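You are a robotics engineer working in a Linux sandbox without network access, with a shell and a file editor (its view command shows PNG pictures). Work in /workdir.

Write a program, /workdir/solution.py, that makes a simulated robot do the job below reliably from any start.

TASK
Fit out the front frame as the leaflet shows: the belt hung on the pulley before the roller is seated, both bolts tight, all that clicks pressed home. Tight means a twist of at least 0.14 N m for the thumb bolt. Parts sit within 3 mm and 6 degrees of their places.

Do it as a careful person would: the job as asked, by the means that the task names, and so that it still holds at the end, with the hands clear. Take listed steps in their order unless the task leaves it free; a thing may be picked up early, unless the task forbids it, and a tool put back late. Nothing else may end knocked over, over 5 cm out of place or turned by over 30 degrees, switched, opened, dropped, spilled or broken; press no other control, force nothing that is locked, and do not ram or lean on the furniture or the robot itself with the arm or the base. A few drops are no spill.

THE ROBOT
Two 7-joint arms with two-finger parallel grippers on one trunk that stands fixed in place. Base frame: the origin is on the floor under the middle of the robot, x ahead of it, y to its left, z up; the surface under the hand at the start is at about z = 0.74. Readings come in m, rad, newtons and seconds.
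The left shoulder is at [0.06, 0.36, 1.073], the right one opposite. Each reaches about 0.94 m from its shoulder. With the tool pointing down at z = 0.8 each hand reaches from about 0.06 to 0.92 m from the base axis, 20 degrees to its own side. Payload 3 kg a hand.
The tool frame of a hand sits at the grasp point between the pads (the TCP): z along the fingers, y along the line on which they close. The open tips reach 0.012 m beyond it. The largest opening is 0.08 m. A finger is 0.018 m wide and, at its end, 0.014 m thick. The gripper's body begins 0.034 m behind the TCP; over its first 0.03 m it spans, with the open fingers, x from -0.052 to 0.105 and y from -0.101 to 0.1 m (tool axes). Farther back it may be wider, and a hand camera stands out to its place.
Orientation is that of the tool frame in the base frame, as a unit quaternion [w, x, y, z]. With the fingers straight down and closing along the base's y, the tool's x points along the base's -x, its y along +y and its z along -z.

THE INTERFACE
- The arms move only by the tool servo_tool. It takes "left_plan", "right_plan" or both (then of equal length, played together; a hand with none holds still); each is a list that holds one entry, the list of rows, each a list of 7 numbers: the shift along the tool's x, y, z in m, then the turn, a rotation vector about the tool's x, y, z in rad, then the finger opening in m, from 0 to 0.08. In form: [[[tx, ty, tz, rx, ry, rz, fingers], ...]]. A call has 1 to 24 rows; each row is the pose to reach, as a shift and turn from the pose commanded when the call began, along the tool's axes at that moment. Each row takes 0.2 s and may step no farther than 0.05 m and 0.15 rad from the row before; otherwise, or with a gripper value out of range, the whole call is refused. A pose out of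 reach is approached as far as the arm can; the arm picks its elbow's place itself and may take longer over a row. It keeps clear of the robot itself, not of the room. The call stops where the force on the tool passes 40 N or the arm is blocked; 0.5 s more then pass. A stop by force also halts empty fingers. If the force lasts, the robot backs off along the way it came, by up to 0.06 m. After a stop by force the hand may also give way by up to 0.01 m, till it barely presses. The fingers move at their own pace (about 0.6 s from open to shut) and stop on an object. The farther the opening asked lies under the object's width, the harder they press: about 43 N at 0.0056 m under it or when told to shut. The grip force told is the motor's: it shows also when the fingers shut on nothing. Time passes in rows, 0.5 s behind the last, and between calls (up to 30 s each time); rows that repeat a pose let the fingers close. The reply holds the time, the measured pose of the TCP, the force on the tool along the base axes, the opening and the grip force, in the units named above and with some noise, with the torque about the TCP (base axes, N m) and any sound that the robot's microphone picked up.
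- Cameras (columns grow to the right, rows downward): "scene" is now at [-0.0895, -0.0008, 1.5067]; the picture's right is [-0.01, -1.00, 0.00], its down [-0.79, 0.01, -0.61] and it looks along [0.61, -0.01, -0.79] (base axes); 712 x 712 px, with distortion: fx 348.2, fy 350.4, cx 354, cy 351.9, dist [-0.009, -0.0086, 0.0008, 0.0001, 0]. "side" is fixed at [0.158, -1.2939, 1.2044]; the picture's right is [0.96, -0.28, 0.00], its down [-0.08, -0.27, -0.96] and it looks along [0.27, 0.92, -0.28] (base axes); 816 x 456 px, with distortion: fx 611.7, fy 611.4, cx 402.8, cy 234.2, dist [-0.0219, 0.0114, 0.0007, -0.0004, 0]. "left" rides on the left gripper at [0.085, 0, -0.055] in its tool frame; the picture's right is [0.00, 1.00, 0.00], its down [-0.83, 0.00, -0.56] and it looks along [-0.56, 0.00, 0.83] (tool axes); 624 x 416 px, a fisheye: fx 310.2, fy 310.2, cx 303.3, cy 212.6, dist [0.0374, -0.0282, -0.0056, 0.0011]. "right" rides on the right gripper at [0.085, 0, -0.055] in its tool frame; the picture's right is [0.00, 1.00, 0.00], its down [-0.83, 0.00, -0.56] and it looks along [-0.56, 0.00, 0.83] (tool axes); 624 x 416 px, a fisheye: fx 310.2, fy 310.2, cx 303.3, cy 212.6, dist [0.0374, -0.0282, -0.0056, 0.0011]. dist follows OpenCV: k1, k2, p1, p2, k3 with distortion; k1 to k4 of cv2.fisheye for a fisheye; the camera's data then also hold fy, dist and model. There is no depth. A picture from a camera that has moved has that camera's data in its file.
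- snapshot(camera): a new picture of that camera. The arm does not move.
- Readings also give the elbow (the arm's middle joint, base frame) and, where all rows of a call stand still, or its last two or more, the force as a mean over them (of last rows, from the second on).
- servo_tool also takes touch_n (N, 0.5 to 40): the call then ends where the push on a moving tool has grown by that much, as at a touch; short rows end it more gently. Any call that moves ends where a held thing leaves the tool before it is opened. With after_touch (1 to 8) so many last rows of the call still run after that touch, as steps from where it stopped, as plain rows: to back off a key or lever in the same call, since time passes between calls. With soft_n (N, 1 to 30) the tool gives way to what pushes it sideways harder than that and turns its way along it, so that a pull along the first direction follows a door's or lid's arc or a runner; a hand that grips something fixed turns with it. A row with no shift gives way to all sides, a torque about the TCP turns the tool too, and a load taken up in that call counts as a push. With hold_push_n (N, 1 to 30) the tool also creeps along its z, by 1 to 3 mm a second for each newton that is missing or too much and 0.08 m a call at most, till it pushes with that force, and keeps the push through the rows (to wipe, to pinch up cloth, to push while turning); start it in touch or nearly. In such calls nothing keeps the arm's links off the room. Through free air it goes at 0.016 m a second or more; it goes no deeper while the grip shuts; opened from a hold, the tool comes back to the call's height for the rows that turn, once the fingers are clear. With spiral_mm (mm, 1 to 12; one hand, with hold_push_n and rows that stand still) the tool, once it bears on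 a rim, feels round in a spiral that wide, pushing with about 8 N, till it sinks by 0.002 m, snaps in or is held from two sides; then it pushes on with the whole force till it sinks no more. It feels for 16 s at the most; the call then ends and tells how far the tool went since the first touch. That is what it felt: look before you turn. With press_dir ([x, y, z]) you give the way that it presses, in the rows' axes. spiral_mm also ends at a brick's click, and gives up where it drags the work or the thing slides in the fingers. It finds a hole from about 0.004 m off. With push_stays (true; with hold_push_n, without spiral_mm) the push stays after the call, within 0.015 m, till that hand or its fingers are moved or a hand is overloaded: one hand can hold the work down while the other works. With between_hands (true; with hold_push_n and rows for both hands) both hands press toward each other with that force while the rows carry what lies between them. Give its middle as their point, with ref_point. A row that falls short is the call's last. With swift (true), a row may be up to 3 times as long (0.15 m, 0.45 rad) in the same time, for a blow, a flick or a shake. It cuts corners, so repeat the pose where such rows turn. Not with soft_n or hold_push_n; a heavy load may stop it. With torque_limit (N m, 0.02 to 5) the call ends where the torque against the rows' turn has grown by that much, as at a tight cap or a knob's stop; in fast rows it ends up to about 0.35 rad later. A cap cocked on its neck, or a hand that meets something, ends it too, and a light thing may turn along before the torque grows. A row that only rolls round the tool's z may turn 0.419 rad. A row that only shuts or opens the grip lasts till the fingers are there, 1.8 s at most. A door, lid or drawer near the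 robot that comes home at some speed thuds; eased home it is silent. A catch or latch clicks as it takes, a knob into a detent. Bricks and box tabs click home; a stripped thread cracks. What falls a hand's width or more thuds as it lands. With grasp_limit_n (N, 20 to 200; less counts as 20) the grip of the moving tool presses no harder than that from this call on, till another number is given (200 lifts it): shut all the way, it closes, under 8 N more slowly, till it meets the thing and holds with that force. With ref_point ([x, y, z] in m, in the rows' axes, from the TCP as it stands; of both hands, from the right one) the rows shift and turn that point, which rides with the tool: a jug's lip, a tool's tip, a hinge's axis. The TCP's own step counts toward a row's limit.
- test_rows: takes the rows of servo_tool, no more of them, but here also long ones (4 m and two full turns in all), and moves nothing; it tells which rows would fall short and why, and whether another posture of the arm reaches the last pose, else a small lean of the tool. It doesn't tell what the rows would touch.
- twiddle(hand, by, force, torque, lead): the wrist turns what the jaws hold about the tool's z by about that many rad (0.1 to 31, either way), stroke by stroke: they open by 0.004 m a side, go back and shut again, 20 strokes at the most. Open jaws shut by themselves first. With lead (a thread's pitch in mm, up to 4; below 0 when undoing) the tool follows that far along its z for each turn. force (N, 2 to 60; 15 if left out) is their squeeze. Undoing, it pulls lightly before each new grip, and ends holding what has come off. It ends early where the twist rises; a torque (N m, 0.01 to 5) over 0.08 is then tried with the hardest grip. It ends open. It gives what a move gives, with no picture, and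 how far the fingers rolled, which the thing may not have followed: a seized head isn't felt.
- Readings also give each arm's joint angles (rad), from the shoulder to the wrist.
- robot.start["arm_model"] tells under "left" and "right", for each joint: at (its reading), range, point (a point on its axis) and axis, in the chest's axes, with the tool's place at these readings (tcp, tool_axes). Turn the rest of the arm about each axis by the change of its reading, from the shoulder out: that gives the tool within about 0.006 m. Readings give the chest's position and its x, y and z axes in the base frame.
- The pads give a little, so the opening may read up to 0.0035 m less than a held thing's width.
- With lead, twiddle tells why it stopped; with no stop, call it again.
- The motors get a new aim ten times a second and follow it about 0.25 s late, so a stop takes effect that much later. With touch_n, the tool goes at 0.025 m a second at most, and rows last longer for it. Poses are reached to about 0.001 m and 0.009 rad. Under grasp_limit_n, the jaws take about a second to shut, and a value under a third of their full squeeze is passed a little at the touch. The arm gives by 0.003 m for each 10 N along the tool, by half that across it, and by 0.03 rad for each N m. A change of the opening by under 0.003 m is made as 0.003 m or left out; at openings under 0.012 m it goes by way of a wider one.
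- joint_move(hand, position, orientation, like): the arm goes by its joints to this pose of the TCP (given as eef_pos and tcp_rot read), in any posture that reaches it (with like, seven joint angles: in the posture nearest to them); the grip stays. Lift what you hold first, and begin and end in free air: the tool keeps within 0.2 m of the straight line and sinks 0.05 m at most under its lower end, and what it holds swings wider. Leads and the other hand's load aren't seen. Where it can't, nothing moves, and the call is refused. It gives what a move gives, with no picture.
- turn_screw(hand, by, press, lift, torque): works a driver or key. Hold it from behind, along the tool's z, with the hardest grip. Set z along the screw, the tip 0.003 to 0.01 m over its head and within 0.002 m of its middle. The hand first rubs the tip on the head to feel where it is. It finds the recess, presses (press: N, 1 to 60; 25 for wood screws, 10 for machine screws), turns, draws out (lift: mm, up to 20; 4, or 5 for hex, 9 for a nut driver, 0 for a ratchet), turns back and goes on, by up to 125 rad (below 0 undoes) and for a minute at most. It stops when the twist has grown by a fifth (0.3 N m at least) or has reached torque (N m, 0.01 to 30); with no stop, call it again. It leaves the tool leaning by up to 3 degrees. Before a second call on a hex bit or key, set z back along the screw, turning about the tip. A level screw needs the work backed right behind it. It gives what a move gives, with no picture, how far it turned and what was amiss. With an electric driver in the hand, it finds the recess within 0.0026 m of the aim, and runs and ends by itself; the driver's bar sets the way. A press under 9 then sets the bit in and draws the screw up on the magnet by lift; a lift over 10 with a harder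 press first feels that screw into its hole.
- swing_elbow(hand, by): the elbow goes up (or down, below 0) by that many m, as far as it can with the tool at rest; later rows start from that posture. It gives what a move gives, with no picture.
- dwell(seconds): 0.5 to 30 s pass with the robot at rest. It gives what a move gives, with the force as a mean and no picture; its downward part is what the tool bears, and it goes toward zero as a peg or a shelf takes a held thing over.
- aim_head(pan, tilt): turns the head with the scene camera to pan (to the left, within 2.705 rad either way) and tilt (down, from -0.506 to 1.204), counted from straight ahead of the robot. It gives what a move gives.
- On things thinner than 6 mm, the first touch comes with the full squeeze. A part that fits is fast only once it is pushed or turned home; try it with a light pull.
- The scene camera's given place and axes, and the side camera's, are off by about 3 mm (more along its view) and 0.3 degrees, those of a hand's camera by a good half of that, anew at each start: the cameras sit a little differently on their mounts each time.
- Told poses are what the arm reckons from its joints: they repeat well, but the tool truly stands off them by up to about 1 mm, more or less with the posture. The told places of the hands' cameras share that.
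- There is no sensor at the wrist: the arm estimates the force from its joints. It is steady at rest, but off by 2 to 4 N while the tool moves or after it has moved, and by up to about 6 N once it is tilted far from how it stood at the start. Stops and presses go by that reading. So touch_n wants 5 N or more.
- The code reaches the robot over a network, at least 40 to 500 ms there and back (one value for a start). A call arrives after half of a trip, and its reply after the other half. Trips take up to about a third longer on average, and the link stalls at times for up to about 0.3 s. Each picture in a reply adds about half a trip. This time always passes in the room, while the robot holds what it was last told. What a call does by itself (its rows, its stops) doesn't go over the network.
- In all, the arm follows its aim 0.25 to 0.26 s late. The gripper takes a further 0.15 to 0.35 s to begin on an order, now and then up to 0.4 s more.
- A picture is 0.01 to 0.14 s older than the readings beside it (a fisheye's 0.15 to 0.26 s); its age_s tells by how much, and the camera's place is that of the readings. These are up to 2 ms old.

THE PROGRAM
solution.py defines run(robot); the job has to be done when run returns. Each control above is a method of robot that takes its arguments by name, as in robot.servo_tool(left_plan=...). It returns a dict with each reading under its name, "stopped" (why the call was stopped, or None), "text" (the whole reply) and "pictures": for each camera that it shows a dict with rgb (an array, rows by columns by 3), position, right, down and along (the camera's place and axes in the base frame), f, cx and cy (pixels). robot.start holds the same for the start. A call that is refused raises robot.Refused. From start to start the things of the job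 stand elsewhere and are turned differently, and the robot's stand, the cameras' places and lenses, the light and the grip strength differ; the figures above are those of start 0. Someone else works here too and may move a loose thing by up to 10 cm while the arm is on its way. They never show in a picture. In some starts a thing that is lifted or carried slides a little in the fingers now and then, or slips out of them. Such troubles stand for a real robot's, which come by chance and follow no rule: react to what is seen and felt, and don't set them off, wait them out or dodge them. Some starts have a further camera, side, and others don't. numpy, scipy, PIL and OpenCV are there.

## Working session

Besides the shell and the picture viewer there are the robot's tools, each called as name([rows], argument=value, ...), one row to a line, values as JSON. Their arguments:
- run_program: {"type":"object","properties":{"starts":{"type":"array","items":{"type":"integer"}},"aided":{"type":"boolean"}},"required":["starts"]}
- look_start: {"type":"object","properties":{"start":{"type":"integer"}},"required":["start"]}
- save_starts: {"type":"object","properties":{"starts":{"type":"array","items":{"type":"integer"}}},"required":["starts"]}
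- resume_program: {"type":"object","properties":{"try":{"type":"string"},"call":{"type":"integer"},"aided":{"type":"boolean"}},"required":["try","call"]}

Start 0 reads:
clock: 0.0
left_eef_pos: [0.6503, 0.1515, 1.0819]
left_tcp_rot: [0.0, -0.001, 1.0, 0.0]
left_wrist_force: [0.0, 0.0, 0.0]
left_wrist_torque: [0.0, 0.0, 0.0]
left_width: 0.0801
left_finger_force: 0.1
left_joint angles: [0.276, 0.23, 0.07, 1.74, -0.017, 1.173, 0.353]
left_elbow: [0.2051, 0.313, 1.362]
right_eef_pos: [0.475, -0.2134, 1.0417]
right_tcp_rot: [0.001, -0.001, 1.0, 0.0]
right_wrist_force: [0.0, 0.0, 0.0]
right_wrist_torque: [0.0, 0.0, 0.0]
right_width: 0.0801
right_finger_force: 0.1
right_joint angles: [0.195, -0.291, 0.14, 2.466, 0.047, 0.963, 0.3]
right_elbow: [0.0449, -0.3509, 1.3991]
chest position: [-0.0001, -0.0001, 1.0729]
chest axes: [[1.0, 0.0004, 0.0], [-0.0004, 1.0, 0.0], [0.0, 0.0, 1.0]]
head pan, tilt: [-0.009, 0.918]
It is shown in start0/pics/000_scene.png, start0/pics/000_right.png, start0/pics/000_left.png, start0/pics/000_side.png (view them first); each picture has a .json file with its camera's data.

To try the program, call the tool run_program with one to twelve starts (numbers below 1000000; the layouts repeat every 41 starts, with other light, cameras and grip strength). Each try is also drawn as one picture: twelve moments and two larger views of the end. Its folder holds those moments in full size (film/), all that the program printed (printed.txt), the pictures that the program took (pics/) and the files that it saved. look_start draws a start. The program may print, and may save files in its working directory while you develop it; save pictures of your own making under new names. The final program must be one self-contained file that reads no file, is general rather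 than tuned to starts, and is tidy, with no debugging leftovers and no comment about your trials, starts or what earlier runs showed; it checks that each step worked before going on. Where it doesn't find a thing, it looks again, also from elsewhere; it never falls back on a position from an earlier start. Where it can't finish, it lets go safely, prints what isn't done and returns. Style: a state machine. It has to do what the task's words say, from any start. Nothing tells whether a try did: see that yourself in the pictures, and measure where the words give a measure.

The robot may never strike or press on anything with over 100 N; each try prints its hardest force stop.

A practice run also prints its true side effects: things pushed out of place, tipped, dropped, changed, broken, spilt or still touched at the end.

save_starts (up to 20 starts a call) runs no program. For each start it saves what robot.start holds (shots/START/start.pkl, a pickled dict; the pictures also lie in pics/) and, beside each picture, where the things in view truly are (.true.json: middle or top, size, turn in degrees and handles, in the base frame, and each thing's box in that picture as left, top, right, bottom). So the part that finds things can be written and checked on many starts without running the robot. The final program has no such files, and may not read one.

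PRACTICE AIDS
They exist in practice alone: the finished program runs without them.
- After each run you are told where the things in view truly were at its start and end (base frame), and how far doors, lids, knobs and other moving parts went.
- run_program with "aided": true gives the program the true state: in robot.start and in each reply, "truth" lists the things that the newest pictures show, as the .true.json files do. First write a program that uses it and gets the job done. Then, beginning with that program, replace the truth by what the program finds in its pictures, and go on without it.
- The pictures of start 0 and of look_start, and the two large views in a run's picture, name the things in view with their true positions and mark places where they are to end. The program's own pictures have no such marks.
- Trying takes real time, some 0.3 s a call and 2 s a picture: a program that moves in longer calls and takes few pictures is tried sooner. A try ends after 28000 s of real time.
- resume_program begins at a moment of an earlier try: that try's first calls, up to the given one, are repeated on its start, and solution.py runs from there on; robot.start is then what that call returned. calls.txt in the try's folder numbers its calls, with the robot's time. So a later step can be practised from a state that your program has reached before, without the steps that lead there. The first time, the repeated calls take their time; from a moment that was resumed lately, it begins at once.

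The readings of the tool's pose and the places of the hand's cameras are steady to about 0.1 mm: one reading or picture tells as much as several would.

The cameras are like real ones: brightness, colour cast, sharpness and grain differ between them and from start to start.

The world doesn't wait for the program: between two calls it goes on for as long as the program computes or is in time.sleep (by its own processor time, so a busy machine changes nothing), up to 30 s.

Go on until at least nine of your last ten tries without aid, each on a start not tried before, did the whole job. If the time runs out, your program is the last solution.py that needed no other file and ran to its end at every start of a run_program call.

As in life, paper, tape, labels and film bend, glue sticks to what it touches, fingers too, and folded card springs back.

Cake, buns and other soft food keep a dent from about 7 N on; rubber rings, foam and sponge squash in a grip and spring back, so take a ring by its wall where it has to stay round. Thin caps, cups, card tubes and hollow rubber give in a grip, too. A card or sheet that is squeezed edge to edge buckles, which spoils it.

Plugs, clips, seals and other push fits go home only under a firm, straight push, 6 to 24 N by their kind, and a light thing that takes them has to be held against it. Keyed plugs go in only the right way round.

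```bash
cd /workdir; ls -laR . | head -50; cat start0/pics/*.json | head -150; nproc; free -g
```

```text
.:
total 16
drwxr-xr-x  4 agent agent 4096 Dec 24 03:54 .
drwxr-xr-x 22 root  root  4096 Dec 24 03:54 ..
drwxr-xr-x  2 agent agent 4096 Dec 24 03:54 pics
drwxr-xr-x  3 agent agent 4096 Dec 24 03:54 start0

./pics:
total 8
drwxr-xr-x 2 agent agent 4096 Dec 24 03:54 .
drwxr-xr-x 4 agent agent 4096 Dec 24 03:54 ..

./start0:
total 12
drwxr-xr-x 3 agent agent 4096 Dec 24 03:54 .
drwxr-xr-x 4 agent agent 4096 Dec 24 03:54 ..
drwxr-xr-x 2 agent agent 4096 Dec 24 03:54 pics

./start0/pics:
total 1984
drwxr-xr-x 2 agent agent   4096 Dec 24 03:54 .
drwxr-xr-x 3 agent agent   4096 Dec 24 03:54 ..
-rw-r--r-- 1 agent agent    270 Jan  1  1970 000_left.json
-rw-r--r-- 1 agent agent 406168 Jan  1  1970 000_left.png
-rw-r--r-- 1 agent agent    274 Jan  1  1970 000_right.json
-rw-r--r-- 1 agent agent 343459 Jan  1  1970 000_right.png
-rw-r--r-- 1 agent agent    276 Jan  1  1970 000_scene.json
-rw-r--r-- 1 agent agent 690342 Jan  1  1970 000_scene.png
-rw-r--r-- 1 agent agent    277 Jan  1  1970 000_side.json
-rw-r--r-- 1 agent agent 560142 Jan  1  1970 000_side.png
{"position": [0.5645, 0.1515, 1.1362], "right": [-0.002, 1.0, -0.0011], "down": [0.8278, 0.0023, 0.561], "along": [0.561, 0.0002, -0.8278], "f": 310.2, "cx": 303.3, "cy": 212.6, "fy": 310.2, "dist": [0.0374, -0.0282, -0.0056, 0.0011], "model": "fisheye", "age_s": 0.232}{"position": [0.3903, -0.214, 1.0971], "right": [-0.0018, 1.0, -0.0014], "down": [0.8268, 0.0024, 0.5625], "along": [0.5625, -0.0002, -0.8268], "f": 310.2, "cx": 303.3, "cy": 212.6, "fy": 310.2, "dist": [0.0374, -0.0282, -0.0056, 0.0011], "model": "fisheye", "age_s": 0.218}{"position": [-0.0895, -0.0008, 1.5067], "right": [-0.0087, -1.0, 0.0], "down": [-0.7945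, 0.0069, -0.6072], "along": [0.6072, -0.0053, -0.7945], "f": 348.2, "cx": 354.0, "cy": 351.9, "fy": 350.4, "dist": [-0.009, -0.0086, 0.0008, 0.0001, 0], "model": "radial", "age_s": 0.042}{"position": [0.158, -1.2939, 1.2044], "right": [0.9607, -0.2777, 0.0], "down": [-0.0771, -0.2666, -0.9607], "along": [0.2668, 0.9229, -0.2775], "f": 611.7, "cx": 402.8, "cy": 234.2, "fy": 611.4, "dist": [-0.0219, 0.0114, 0.0007, -0.0004, 0], "model": "radial", "age_s": 0.022}2
               total        used        free      shared  buff/cache   available
Mem:               3           0           3           0           0           3
Swap:              0           0           0
```

View /workdir/start0/pics/000_scene.png

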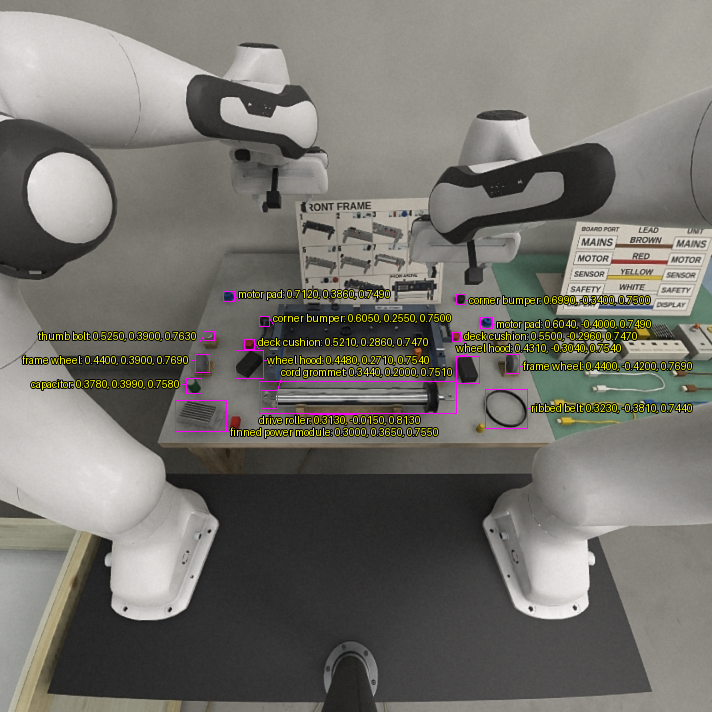

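View /workdir/start0/pics/000_right.png

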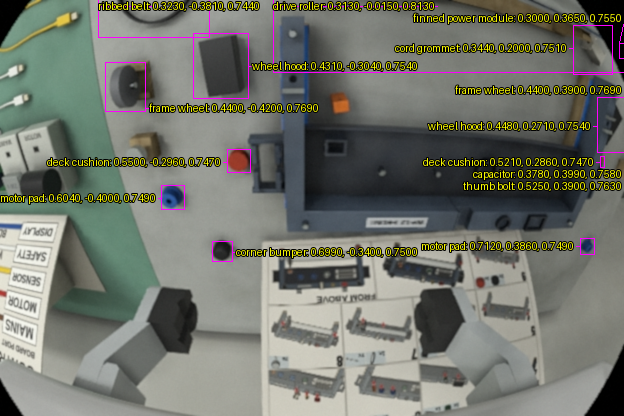

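View /workdir/start0/pics/000_left.png

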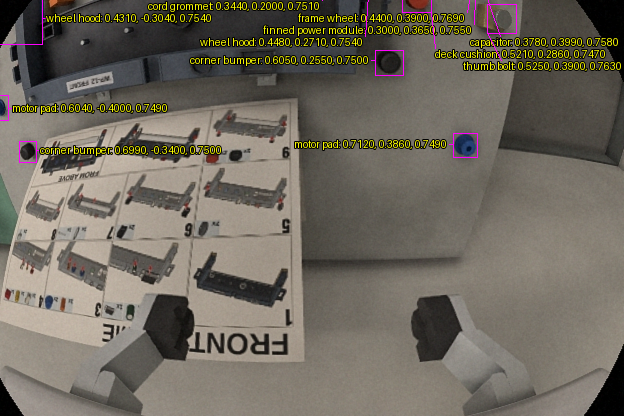

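View /workdir/start0/pics/000_side.png

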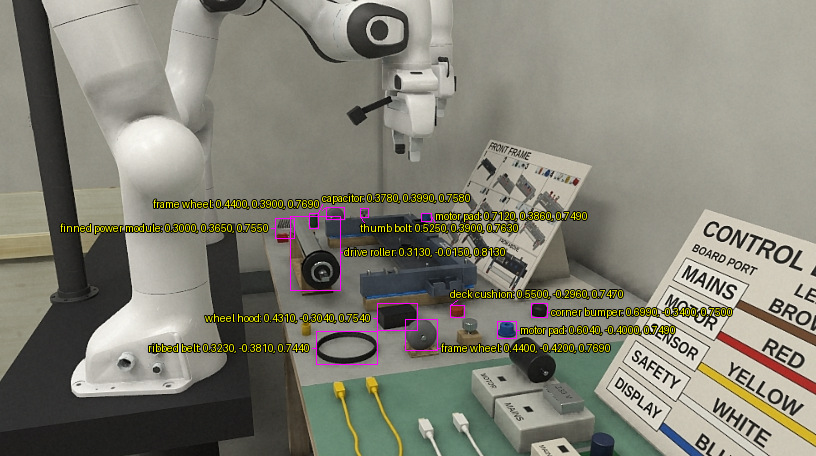

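save_starts(starts=[0,1,2,3,4,5,6,7,8,9,10,11,12,13,14,15,16,17,18,19])

```text
shots/0: start.pkl, pics/000_scene.true.json, pics/000_right.true.json, pics/000_left.true.json, pics/000_side.true.json
shots/1: start.pkl, pics/000_scene.true.json, pics/000_right.true.json, pics/000_left.true.json, pics/000_side.true.json
shots/2: start.pkl, pics/000_scene.true.json, pics/000_right.true.json, pics/000_left.true.json, pics/000_side.true.json
shots/3: start.pkl, pics/000_scene.true.json, pics/000_right.true.json, pics/000_left.true.json, pics/000_side.true.json
shots/4: start.pkl, pics/000_scene.true.json, pics/000_right.true.json, pics/000_left.true.json, pics/000_side.true.json
shots/5: start.pkl, pics/000_scene.true.json, pics/000_right.true.json, pics/000_left.true.json, pics/000_side.true.json
shots/6: start.pkl, pics/000_scene.true.json, pics/000_right.true.json, pics/000_left.true.json, pics/000_side.true.json
shots/7: start.pkl, pics/000_scene.true.json, pics/000_right.true.json, pics/000_left.true.json, pics/000_side.true.json
shots/8: start.pkl, pics/000_scene.true.json, pics/000_right.true.json, pics/000_left.true.json, pics/000_side.true.json
shots/9: start.pkl, pics/000_scene.true.json, pics/000_right.true.json, pics/000_left.true.json, pics/000_side.true.json
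shots/10: start.pkl, pics/000_scene.true.json, pics/000_right.true.json, pics/000_left.true.json, pics/000_side.true.json
shots/11: start.pkl, pics/000_scene.true.json, pics/000_right.true.json, pics/000_left.true.json, pics/000_side.true.json
shots/12: start.pkl, pics/000_scene.true.json, pics/000_right.true.json, pics/000_left.true.json, pics/000_side.true.json
shots/13: start.pkl, pics/000_scene.true.json, pics/000_right.true.json, pics/000_left.true.json, pics/000_side.true.json
shots/14: start.pkl, pics/000_scene.true.json, pics/000_right.true.json, pics/000_left.true.json, pics/000_side.true.json
shots/15: start.pkl, pics/000_scene.true.json, pics/000_right.true.json, pics/000_left.true.json, pics/000_side.true.json
shots/16: start.pkl, pics/000_scene.true.json, pics/000_right.true.json, pics/000_left.true.json, pics/000_side.true.json
shots/17: start.pkl, pics/000_scene.true.json, pics/000_right.true.json, pics/000_left.true.json, pics/000_side.true.json
shots/18: start.pkl, pics/000_scene.true.json, pics/000_right.true.json, pics/000_left.true.json, pics/000_side.true.json
shots/19: start.pkl, pics/000_scene.true.json, pics/000_right.true.json, pics/000_left.true.json, pics/000_side.true.json
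```

```bash
cd /workdir; ls shots/0 shots/0/pics; python3 -c "
import json,pickle
for c in ['scene','right','left','side']:
    d=json.load(open(f'shots/0/pics/000_{c}.true.json'))
    print(c, type(d))
    for t in (d if isinstance(d,list) else d.items()): print('  ',t)
s=pickle.load(open('shots/0/start.pkl','rb'))
for k,v in s.items():
    if k!='pictures': print(k,':',v)
print({k:{kk:(vv if kk!='rgb' else vv.shape) for kk,vv in v.items()} for k,v in s['pictures'].items()})
"; python3 -V; pip list 2>/dev/null
```

```text
shots/0:
pics
start.pkl

shots/0/pics:
000_left.json
000_left.png
000_left.true.json
000_right.json
000_right.png
000_right.true.json
000_scene.json
000_scene.png
000_scene.true.json
000_side.json
000_side.png
000_side.true.json
scene <class 'dict'>
   ('time_s', 0.0)
   ('things', [{'name': 'drive roller', 'centre': [0.313, -0.015, 0.813], 'size': [0.446, 0.072, 0.072], 'yaw': -90.0, 'tilt': 0, 'foot_top_z': [0.777, 0.849], 'box': [259, 381, 456, 413]}, {'name': 'ribbed belt', 'centre': [0.323, -0.381, 0.744], 'size': [0.1, 0.1, 0.009], 'yaw': -90.0, 'tilt': 0, 'foot_top_z': [0.74, 0.749], 'box': [485, 389, 527, 428]}, {'name': 'frame wheel', 'centre': [0.44, 0.39, 0.769], 'size': [0.029, 0.05, 0.05], 'yaw': -90.0, 'tilt': 0, 'foot_top_z': [0.744, 0.794], 'box': [195, 354, 209, 372]}, {'name': 'motor pad', 'centre': [0.712, 0.386, 0.749], 'size': [0.032, 0.032, 0.018], 'yaw': -82.0, 'tilt': 0, 'foot_top_z': [0.74, 0.758], 'box': [223, 291, 234, 301]}, {'name': 'frame wheel', 'centre': [0.44, -0.42, 0.769], 'size': [0.029, 0.05, 0.05], 'yaw': -90.0, 'tilt': 0, 'foot_top_z': [0.744, 0.794], 'box': [505, 354, 519, 373]}, {'name': 'motor pad', 'centre': [0.604, -0.4, 0.749], 'size': [0.032, 0.032, 0.018], 'yaw': -121.0, 'tilt': 0, 'foot_top_z': [0.74, 0.758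], 'box': [480, 317, 492, 328]}, {'name': 'finned power module', 'centre': [0.3, 0.365, 0.755], 'size': [0.11, 0.052, 0.03], 'yaw': -102.0, 'tilt': 0, 'foot_top_z': [0.74, 0.77], 'box': [175, 400, 226, 431]}, {'name': 'capacitor', 'centre': [0.378, 0.399, 0.758], 'size': [0.025, 0.025, 0.036], 'yaw': -76.0, 'tilt': 0, 'foot_top_z': [0.74, 0.776], 'box': [186, 378, 201, 393]}, {'name': 'cord grommet', 'centre': [0.344, 0.2, 0.751], 'size': [0.028, 0.037, 0.022], 'yaw': -29.0, 'tilt': 0, 'foot_top_z': [0.74, 0.762], 'box': [261, 390, 277, 408]}, {'name': 'wheel hood', 'centre': [0.448, 0.271, 0.754], 'size': [0.036, 0.063, 0.028], 'yaw': -119.0, 'tilt': 0, 'foot_top_z': [0.74, 0.768], 'box': [235, 350, 263, 378]}, {'name': 'deck cushion', 'centre': [0.521, 0.286, 0.747], 'size': [0.026, 0.026, 0.014], 'yaw': -87.0, 'tilt': 0, 'foot_top_z': [0.74, 0.754], 'box': [244, 339, 254, 349]}, {'name': 'corner bumper', 'centre': [0.605, 0.255, 0.75], 'size': [0.028, 0.028, 0.02], 'yaw': -64.0, 'tilt': 0, 'foot_top_z': [0.74, 0.76], 'box': [259, 316, 269, 326]}, {'name': 'thumb bolt', 'centre': [0.525, 0.39, 0.763], 'size': [0.025, 0.025, 0.04], 'yaw': -90.0, 'tilt': 0, 'foot_top_z': [0.743, 0.783], 'box': [203, 331, 214, 340]}, {'name': 'wheel hood', 'centre': [0.431, -0.304, 0.754], 'size': [0.036, 0.063, 0.028], 'yaw': -85.0, 'tilt': 0, 'foot_top_z': [0.74, 0.768], 'box': [456, 356, 479, 383]}, {'name': 'deck cushion', 'centre': [0.55, -0.296, 0.747], 'size': [0.026, 0.026, 0.014], 'yaw': -86.0, 'tilt': 0, 'foot_top_z': [0.74, 0.754], 'box': [452, 332, 460, 341]}, {'name': 'corner bumper', 'centre': [0.699, -0.34, 0.75], 'size': [0.028, 0.028, 0.02], 'yaw': -81.0, 'tilt': 0, 'foot_top_z': [0.74, 0.76], 'box': [456, 294, 465, 304]}])
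right <class 'dict'>
   ('time_s', 0.0)
   ('things', [{'name': 'drive roller', 'centre': [0.313, -0.015, 0.813], 'size': [0.446, 0.072, 0.072], 'yaw': -90.0, 'tilt': 0, 'foot_top_z': [0.777, 0.849], 'box': [273, -94, 632, 72]}, {'name': 'ribbed belt', 'centre': [0.323, -0.381, 0.744], 'size': [0.1, 0.1, 0.009], 'yaw': -90.0, 'tilt': 0, 'foot_top_z': [0.74, 0.749], 'box': [98, -69, 209, 37]}, {'name': 'frame wheel', 'centre': [0.44, 0.39, 0.769], 'size': [0.029, 0.05, 0.05], 'yaw': -90.0, 'tilt': 0, 'foot_top_z': [0.744, 0.794], 'box': [627, 112, 649, 150]}, {'name': 'motor pad', 'centre': [0.712, 0.386, 0.749], 'size': [0.032, 0.032, 0.018], 'yaw': -82.0, 'tilt': 0, 'foot_top_z': [0.74, 0.758], 'box': [580, 238, 594, 254]}, {'name': 'frame wheel', 'centre': [0.44, -0.42, 0.769], 'size': [0.029, 0.05, 0.05], 'yaw': -90.0, 'tilt': 0, 'foot_top_z': [0.744, 0.794], 'box': [105, 62, 145, 111]}, {'name': 'motor pad', 'centre': [0.604, -0.4, 0.749], 'size': [0.032, 0.032, 0.018], 'yaw': -121.0, 'tilt': 0, 'foot_top_z': [0.74, 0.758], 'box': [161, 185, 184, 209]}, {'name': 'finned power module', 'centre': [0.3, 0.365, 0.755], 'size': [0.11, 0.052, 0.03], 'yaw': -102.0, 'tilt': 0, 'foot_top_z': [0.74, 0.77], 'box': [619, 43, 627, 58]}, {'name': 'capacitor', 'centre': [0.378, 0.399, 0.758], 'size': [0.025, 0.025, 0.036], 'yaw': -76.0, 'tilt': 0, 'foot_top_z': [0.74, 0.776], 'box': [634, 91, 641, 106]}, {'name': 'cord grommet', 'centre': [0.344, 0.2, 0.751], 'size': [0.028, 0.037, 0.022], 'yaw': -29.0, 'tilt': 0, 'foot_top_z': [0.74, 0.762], 'box': [573, 25, 612, 74]}, {'name': 'wheel hood', 'centre': [0.448, 0.271, 0.754], 'size': [0.036, 0.063, 0.028], 'yaw': -119.0, 'tilt': 0, 'foot_top_z': [0.74, 0.768], 'box': [597, 97, 627, 152]}, {'name': 'deck cushion', 'centre': [0.521, 0.286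, 0.747], 'size': [0.026, 0.026, 0.014], 'yaw': -87.0, 'tilt': 0, 'foot_top_z': [0.74, 0.754], 'box': [600, 156, 604, 167]}, {'name': 'corner bumper', 'centre': [0.605, 0.255, 0.75], 'size': [0.028, 0.028, 0.02], 'yaw': -64.0, 'tilt': 0, 'foot_top_z': [0.74, 0.76]}, {'name': 'thumb bolt', 'centre': [0.525, 0.39, 0.763], 'size': [0.025, 0.025, 0.04], 'yaw': -90.0, 'tilt': 0, 'foot_top_z': [0.743, 0.783], 'box': [625, 167, 637, 184]}, {'name': 'wheel hood', 'centre': [0.431, -0.304, 0.754], 'size': [0.036, 0.063, 0.028], 'yaw': -85.0, 'tilt': 0, 'foot_top_z': [0.74, 0.768], 'box': [193, 33, 248, 98]}, {'name': 'deck cushion', 'centre': [0.55, -0.296, 0.747], 'size': [0.026, 0.026, 0.014], 'yaw': -86.0, 'tilt': 0, 'foot_top_z': [0.74, 0.754], 'box': [227, 149, 250, 172]}, {'name': 'corner bumper', 'centre': [0.699, -0.34, 0.75], 'size': [0.028, 0.028, 0.02], 'yaw': -81.0, 'tilt': 0, 'foot_top_z': [0.74, 0.76], 'box': [212, 241, 232, 261]}])
left <class 'dict'>
   ('time_s', 0.0)
   ('things', [{'name': 'drive roller', 'centre': [0.313, -0.015, 0.813], 'size': [0.446, 0.072, 0.072], 'yaw': -90.0, 'tilt': 0, 'foot_top_z': [0.777, 0.849]}, {'name': 'ribbed belt', 'centre': [0.323, -0.381, 0.744], 'size': [0.1, 0.1, 0.009], 'yaw': -90.0, 'tilt': 0, 'foot_top_z': [0.74, 0.749]}, {'name': 'frame wheel', 'centre': [0.44, 0.39, 0.769], 'size': [0.029, 0.05, 0.05], 'yaw': -90.0, 'tilt': 0, 'foot_top_z': [0.744, 0.794], 'box': [471, -69, 532, -11]}, {'name': 'motor pad', 'centre': [0.712, 0.386, 0.749], 'size': [0.032, 0.032, 0.018], 'yaw': -82.0, 'tilt': 0, 'foot_top_z': [0.74, 0.758], 'box': [453, 133, 477, 157]}, {'name': 'frame wheel', 'centre': [0.44, -0.42, 0.769], 'size': [0.029, 0.05, 0.05], 'yaw': -90.0, 'tilt': 0, 'foot_top_z': [0.744, 0.794]}, {'name': 'motor pad', 'centre':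 [0.604, -0.4, 0.749], 'size': [0.032, 0.032, 0.018], 'yaw': -121.0, 'tilt': 0, 'foot_top_z': [0.74, 0.758], 'box': [-11, 95, 8, 120]}, {'name': 'finned power module', 'centre': [0.3, 0.365, 0.755], 'size': [0.11, 0.052, 0.03], 'yaw': -102.0, 'tilt': 0, 'foot_top_z': [0.74, 0.77], 'box': [478, -104, 504, -90]}, {'name': 'capacitor', 'centre': [0.378, 0.399, 0.758], 'size': [0.025, 0.025, 0.036], 'yaw': -76.0, 'tilt': 0, 'foot_top_z': [0.74, 0.776], 'box': [470, -99, 530, -51]}, {'name': 'cord grommet', 'centre': [0.344, 0.2, 0.751], 'size': [0.028, 0.037, 0.022], 'yaw': -29.0, 'tilt': 0, 'foot_top_z': [0.74, 0.762], 'box': [326, -136, 372, -120]}, {'name': 'wheel hood', 'centre': [0.448, 0.271, 0.754], 'size': [0.036, 0.063, 0.028], 'yaw': -119.0, 'tilt': 0, 'foot_top_z': [0.74, 0.768], 'box': [369, -93, 454, -20]}, {'name': 'deck cushion', 'centre': [0.521, 0.286, 0.747], 'size': [0.026, 0.026, 0.014], 'yaw': -87.0, 'tilt': 0, 'foot_top_z': [0.74, 0.754], 'box': [402, -14, 431, 12]}, {'name': 'corner bumper', 'centre': [0.605, 0.255, 0.75], 'size': [0.028, 0.028, 0.02], 'yaw': -64.0, 'tilt': 0, 'foot_top_z': [0.74, 0.76], 'box': [375, 50, 403, 75]}, {'name': 'thumb bolt', 'centre': [0.525, 0.39, 0.763], 'size': [0.025, 0.025, 0.04], 'yaw': -90.0, 'tilt': 0, 'foot_top_z': [0.743, 0.783], 'box': [487, 4, 516, 33]}, {'name': 'wheel hood', 'centre': [0.431, -0.304, 0.754], 'size': [0.036, 0.063, 0.028], 'yaw': -85.0, 'tilt': 0, 'foot_top_z': [0.74, 0.768], 'box': [-16, -34, 42, 44]}, {'name': 'deck cushion', 'centre': [0.55, -0.296, 0.747], 'size': [0.026, 0.026, 0.014], 'yaw': -86.0, 'tilt': 0, 'foot_top_z': [0.74, 0.754]}, {'name': 'corner bumper', 'centre': [0.699, -0.34, 0.75], 'size': [0.028, 0.028, 0.02], 'yaw': -81.0, 'tilt': 0, 'foot_top_z': [0.74, 0.76], 'box': [19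, 141, 36, 162]}])
side <class 'dict'>
   ('time_s', 0.0)
   ('things', [{'name': 'drive roller', 'centre': [0.313, -0.015, 0.813], 'size': [0.446, 0.072, 0.072], 'yaw': -90.0, 'tilt': 0, 'foot_top_z': [0.777, 0.849], 'box': [290, 216, 340, 290]}, {'name': 'ribbed belt', 'centre': [0.323, -0.381, 0.744], 'size': [0.1, 0.1, 0.009], 'yaw': -90.0, 'tilt': 0, 'foot_top_z': [0.74, 0.749], 'box': [316, 331, 377, 364]}, {'name': 'frame wheel', 'centre': [0.44, 0.39, 0.769], 'size': [0.029, 0.05, 0.05], 'yaw': -90.0, 'tilt': 0, 'foot_top_z': [0.744, 0.794], 'box': [326, 207, 344, 219]}, {'name': 'motor pad', 'centre': [0.712, 0.386, 0.749], 'size': [0.032, 0.032, 0.018], 'yaw': -82.0, 'tilt': 0, 'foot_top_z': [0.74, 0.758], 'box': [421, 213, 431, 221]}, {'name': 'frame wheel', 'centre': [0.44, -0.42, 0.769], 'size': [0.029, 0.05, 0.05], 'yaw': -90.0, 'tilt': 0, 'foot_top_z': [0.744, 0.794], 'box': [405, 319, 437, 350]}, {'name': 'motor pad', 'centre': [0.604, -0.4, 0.749], 'size': [0.032, 0.032, 0.018], 'yaw': -121.0, 'tilt': 0, 'foot_top_z': [0.74, 0.758], 'box': [497, 321, 516, 338]}, {'name': 'finned power module', 'centre': [0.3, 0.365, 0.755], 'size': [0.11, 0.052, 0.03], 'yaw': -102.0, 'tilt': 0, 'foot_top_z': [0.74, 0.77], 'box': [275, 218, 294, 238]}, {'name': 'capacitor', 'centre': [0.378, 0.399, 0.758], 'size': [0.025, 0.025, 0.036], 'yaw': -76.0, 'tilt': 0, 'foot_top_z': [0.74, 0.776], 'box': [309, 213, 318, 228]}, {'name': 'cord grommet', 'centre': [0.344, 0.2, 0.751], 'size': [0.028, 0.037, 0.022], 'yaw': -29.0, 'tilt': 0, 'foot_top_z': [0.74, 0.762]}, {'name': 'wheel hood', 'centre': [0.448, 0.271, 0.754], 'size': [0.036, 0.063, 0.028], 'yaw': -119.0, 'tilt': 0, 'foot_top_z': [0.74, 0.768]}, {'name': 'deck cushion', 'centre': [0.521, 0.286, 0.747], 'size': [0.026,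 0.026, 0.014], 'yaw': -87.0, 'tilt': 0, 'foot_top_z': [0.74, 0.754]}, {'name': 'corner bumper', 'centre': [0.605, 0.255, 0.75], 'size': [0.028, 0.028, 0.02], 'yaw': -64.0, 'tilt': 0, 'foot_top_z': [0.74, 0.76]}, {'name': 'thumb bolt', 'centre': [0.525, 0.39, 0.763], 'size': [0.025, 0.025, 0.04], 'yaw': -90.0, 'tilt': 0, 'foot_top_z': [0.743, 0.783], 'box': [360, 208, 368, 217]}, {'name': 'wheel hood', 'centre': [0.431, -0.304, 0.754], 'size': [0.036, 0.063, 0.028], 'yaw': -85.0, 'tilt': 0, 'foot_top_z': [0.74, 0.768], 'box': [377, 303, 417, 330]}, {'name': 'deck cushion', 'centre': [0.55, -0.296, 0.747], 'size': [0.026, 0.026, 0.014], 'yaw': -86.0, 'tilt': 0, 'foot_top_z': [0.74, 0.754], 'box': [450, 305, 464, 317]}, {'name': 'corner bumper', 'centre': [0.699, -0.34, 0.75], 'size': [0.028, 0.028, 0.02], 'yaw': -81.0, 'tilt': 0, 'foot_top_z': [0.74, 0.76], 'box': [531, 303, 547, 317]}])
stopped : None
text : clock: 0.0
left_eef_pos: [0.6503, 0.1515, 1.0819]
left_tcp_rot: [0.0, -0.001, 1.0, 0.0]
left_wrist_force: [0.0, 0.0, 0.0]
left_wrist_torque: [0.0, 0.0, 0.0]
left_width: 0.0801
left_finger_force: 0.1
left_joint angles: [0.276, 0.23, 0.07, 1.74, -0.017, 1.173, 0.353]
left_elbow: [0.2051, 0.313, 1.362]
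right_eef_pos: [0.475, -0.2134, 1.0417]
right_tcp_rot: [0.001, -0.001, 1.0, 0.0]
right_wrist_force: [0.0, 0.0, 0.0]
right_wrist_torque: [0.0, 0.0, 0.0]
right_width: 0.0801
right_finger_force: 0.1
right_joint angles: [0.195, -0.291, 0.14, 2.466, 0.047, 0.963, 0.3]
right_elbow: [0.0449, -0.3509, 1.3991]
chest position: [-0.0001, -0.0001, 1.0729]
chest axes: [[1.0, 0.0004, 0.0], [-0.0004, 1.0, 0.0], [0.0, 0.0, 1.0]]
head pan, tilt: [-0.009, 0.918]
clock : 0.0
left_eef_pos : [0.6503, 0.1515, 1.0819]
left_tcp_rot : [0.0, -0.001, 1.0, 0.0]
left_wrist_force : [0.0, 0.0, 0.0]
left_wrist_torque : [0.0, 0.0, 0.0]
left_width : 0.0801
left_finger_force : 0.1
left_joint angles : [0.276, 0.23, 0.07, 1.74, -0.017, 1.173, 0.353]
left_elbow : [0.2051, 0.313, 1.362]
right_eef_pos : [0.475, -0.2134, 1.0417]
right_tcp_rot : [0.001, -0.001, 1.0, 0.0]
right_wrist_force : [0.0, 0.0, 0.0]
right_wrist_torque : [0.0, 0.0, 0.0]
right_width : 0.0801
right_finger_force : 0.1
right_joint angles : [0.195, -0.291, 0.14, 2.466, 0.047, 0.963, 0.3]
right_elbow : [0.0449, -0.3509, 1.3991]
chest position : [-0.0001, -0.0001, 1.0729]
chest axes : [[1.0, 0.0004, 0.0], [-0.0004, 1.0, 0.0], [0.0, 0.0, 1.0]]
head pan, tilt : [-0.009, 0.918]
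arm_model : {'left': {'at': [0.27646, 0.23021, 0.06964, 1.73974, -0.01728, 1.17251, 0.35186], 'range': [[-2.86234, 2.86234], [-1.72788, 1.72788], [-2.86234, 2.86234], [0.10472, 3.03687], [-2.86234, 2.86234], [-0.57596, 3.12414], [-3.64774, 2.07694]], 'point': [[0.06, 0.36, 0.0], [0.06, 0.36, 0.0], [0.1294, 0.3403, 0.3077], [0.2049, 0.3129, 0.2889], [0.5678, 0.1815, 0.2159], [0.5678, 0.1815, 0.2159], [0.6504, 0.1513, 0.1089]], 'axis': [[0.0, 0.0, -1.0], [0.273, 0.962, 0.0], [-0.2196, 0.0623, -0.9736], [0.3375, 0.9412, -0.0159], [-0.8654, 0.3169, 0.3881], [0.3439, 0.939, 0.0], [0.0002, 0.0, 1.0]], 'slides': [False, False, False, False, False, False, False], 'tcp': [0.6504, 0.1513, 0.0089], 'tool_axes': [[-1.0, -0.0008, 0.0002], [-0.0008, 1.0, 0.0], [-0.0002, 0.0, -1.0]]}, 'right': {'at': [0.19513, -0.29217, 0.13945, 2.46545, 0.04782, 0.96429, 0.30055], 'range': [[-2.86234, 2.86234], [-1.72788, 1.72788], [-2.86234, 2.86234], [0.10472, 3.03687], [-2.86234, 2.86234], [-0.57596, 3.12414], [-3.64774, 2.07694]], 'point': [[0.06, -0.36, 0.0], [0.06, -0.36, 0.0], [-0.0293, -0.3776, 0.3026], [0.0452, -0.3512, 0.3261], [0.3905, -0.2398, 0.1756], [0.3905, -0.2398, 0.1756], [0.4747, -0.2137, 0.0688]], 'axis': [[0.0, 0.0, 1.0], [-0.1939, 0.981, 0.0], [-0.2826, -0.0558, 0.9576], [-0.3226, 0.9457, -0.04], [0.7857, 0.244, -0.5685], [-0.297, 0.9549, -0.0007], [0.002, -0.0001, -1.0]], 'slides': [False, False, False, False, False, False, False], 'tcp': [0.4749, -0.2137, -0.0312], 'tool_axes': [[-1.0, -0.001, -0.002], [-0.001, 1.0, -0.0001], [0.002, -0.0001, -1.0]]}}
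{'scene': {'position': array([-8.9500e-02, -8.0000e-04,  1.5067e+00]), 'right': array([-0.0087, -1.    ,  0.    ]), 'down': array([-0.7945,  0.0069, -0.6072]), 'along': array([ 0.6072, -0.0053, -0.7945]), 'f': 348.2, 'cx': 354.0, 'cy': 351.9, 'fy': 350.4, 'dist': array([-0.009 , -0.0086,  0.0008,  0.0001,  0.    ]), 'model': 'radial', 'age_s': 0.042, 'rgb': (712, 712, 3)}, 'right': {'position': array([ 0.3903, -0.214 ,  1.0971]), 'right': array([-0.0018,  1.    , -0.0014]), 'down': array([0.8268, 0.0024, 0.5625]), 'along': array([ 5.625e-01, -2.000e-04, -8.268e-01]), 'f': 310.2, 'cx': 303.3, 'cy': 212.6, 'fy': 310.2, 'dist': array([ 0.0374, -0.0282, -0.0056,  0.0011]), 'model': 'fisheye', 'age_s': 0.218, 'rgb': (416, 624, 3)}, 'left': {'position': array([0.5645, 0.1515, 1.1362]), 'right': array([-0.002 ,  1.    , -0.0011]), 'down': array([0.8278, 0.0023, 0.561 ]), 'along': array([ 5.610e-01,  2.000e-04, -8.278e-01]), 'f': 310.2, 'cx': 303.3, 'cy': 212.6, 'fy': 310.2, 'dist': array([ 0.0374, -0.0282, -0.0056,  0.0011]), 'model': 'fisheye', 'age_s': 0.232, 'rgb': (416, 624, 3)}, 'side': {'position': array([ 0.158 , -1.2939,  1.2044]), 'right': array([ 0.9607, -0.2777,  0.    ]), 'down': array([-0.0771, -0.2666, -0.9607]), 'along': array([ 0.2668,  0.9229, -0.2775]), 'f': 611.7, 'cx': 402.8, 'cy': 234.2, 'fy': 611.4, 'dist': array([-0.0219,  0.0114,  0.0007, -0.0004,  0.    ]), 'model': 'radial', 'age_s': 0.022, 'rgb': (456, 816, 3)}}
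Python 3.13.15
```

save_starts(starts=[20,21,22,23,24,25,26,27,28,29,30,31,32,33,34,35,36,37,38,39])

```text
shots/20: start.pkl, pics/000_scene.true.json, pics/000_right.true.json, pics/000_left.true.json, pics/000_side.true.json
shots/21: start.pkl, pics/000_scene.true.json, pics/000_right.true.json, pics/000_left.true.json, pics/000_side.true.json
shots/22: start.pkl, pics/000_scene.true.json, pics/000_right.true.json, pics/000_left.true.json, pics/000_side.true.json
shots/23: start.pkl, pics/000_scene.true.json, pics/000_right.true.json, pics/000_left.true.json, pics/000_side.true.json
shots/24: start.pkl, pics/000_scene.true.json, pics/000_right.true.json, pics/000_left.true.json, pics/000_side.true.json
shots/25: start.pkl, pics/000_scene.true.json, pics/000_right.true.json, pics/000_left.true.json, pics/000_side.true.json
shots/26: start.pkl, pics/000_scene.true.json, pics/000_right.true.json, pics/000_left.true.json, pics/000_side.true.json
shots/27: start.pkl, pics/000_scene.true.json, pics/000_right.true.json, pics/000_left.true.json, pics/000_side.true.json
shots/28: start.pkl, pics/000_scene.true.json, pics/000_right.true.json, pics/000_left.true.json, pics/000_side.true.json
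shots/29: start.pkl, pics/000_scene.true.json, pics/000_right.true.json, pics/000_left.true.json, pics/000_side.true.json
shots/30: start.pkl, pics/000_scene.true.json, pics/000_right.true.json, pics/000_left.true.json, pics/000_side.true.json
shots/31: start.pkl, pics/000_scene.true.json, pics/000_right.true.json, pics/000_left.true.json, pics/000_side.true.json
shots/32: start.pkl, pics/000_scene.true.json, pics/000_right.true.json, pics/000_left.true.json, pics/000_side.true.json
shots/33: start.pkl, pics/000_scene.true.json, pics/000_right.true.json, pics/000_left.true.json, pics/000_side.true.json
shots/34: start.pkl, pics/000_scene.true.json, pics/000_right.true.json, pics/000_left.true.json, pics/000_side.true.json
shots/35: start.pkl, pics/000_scene.true.json, pics/000_right.true.json, pics/000_left.true.json, pics/000_side.true.json
shots/36: start.pkl, pics/000_scene.true.json, pics/000_right.true.json, pics/000_left.true.json, pics/000_side.true.json
shots/37: start.pkl, pics/000_scene.true.json, pics/000_right.true.json, pics/000_left.true.json, pics/000_side.true.json
shots/38: start.pkl, pics/000_scene.true.json, pics/000_right.true.json, pics/000_left.true.json, pics/000_side.true.json
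shots/39: start.pkl, pics/000_scene.true.json, pics/000_right.true.json, pics/000_left.true.json, pics/000_side.true.json
```

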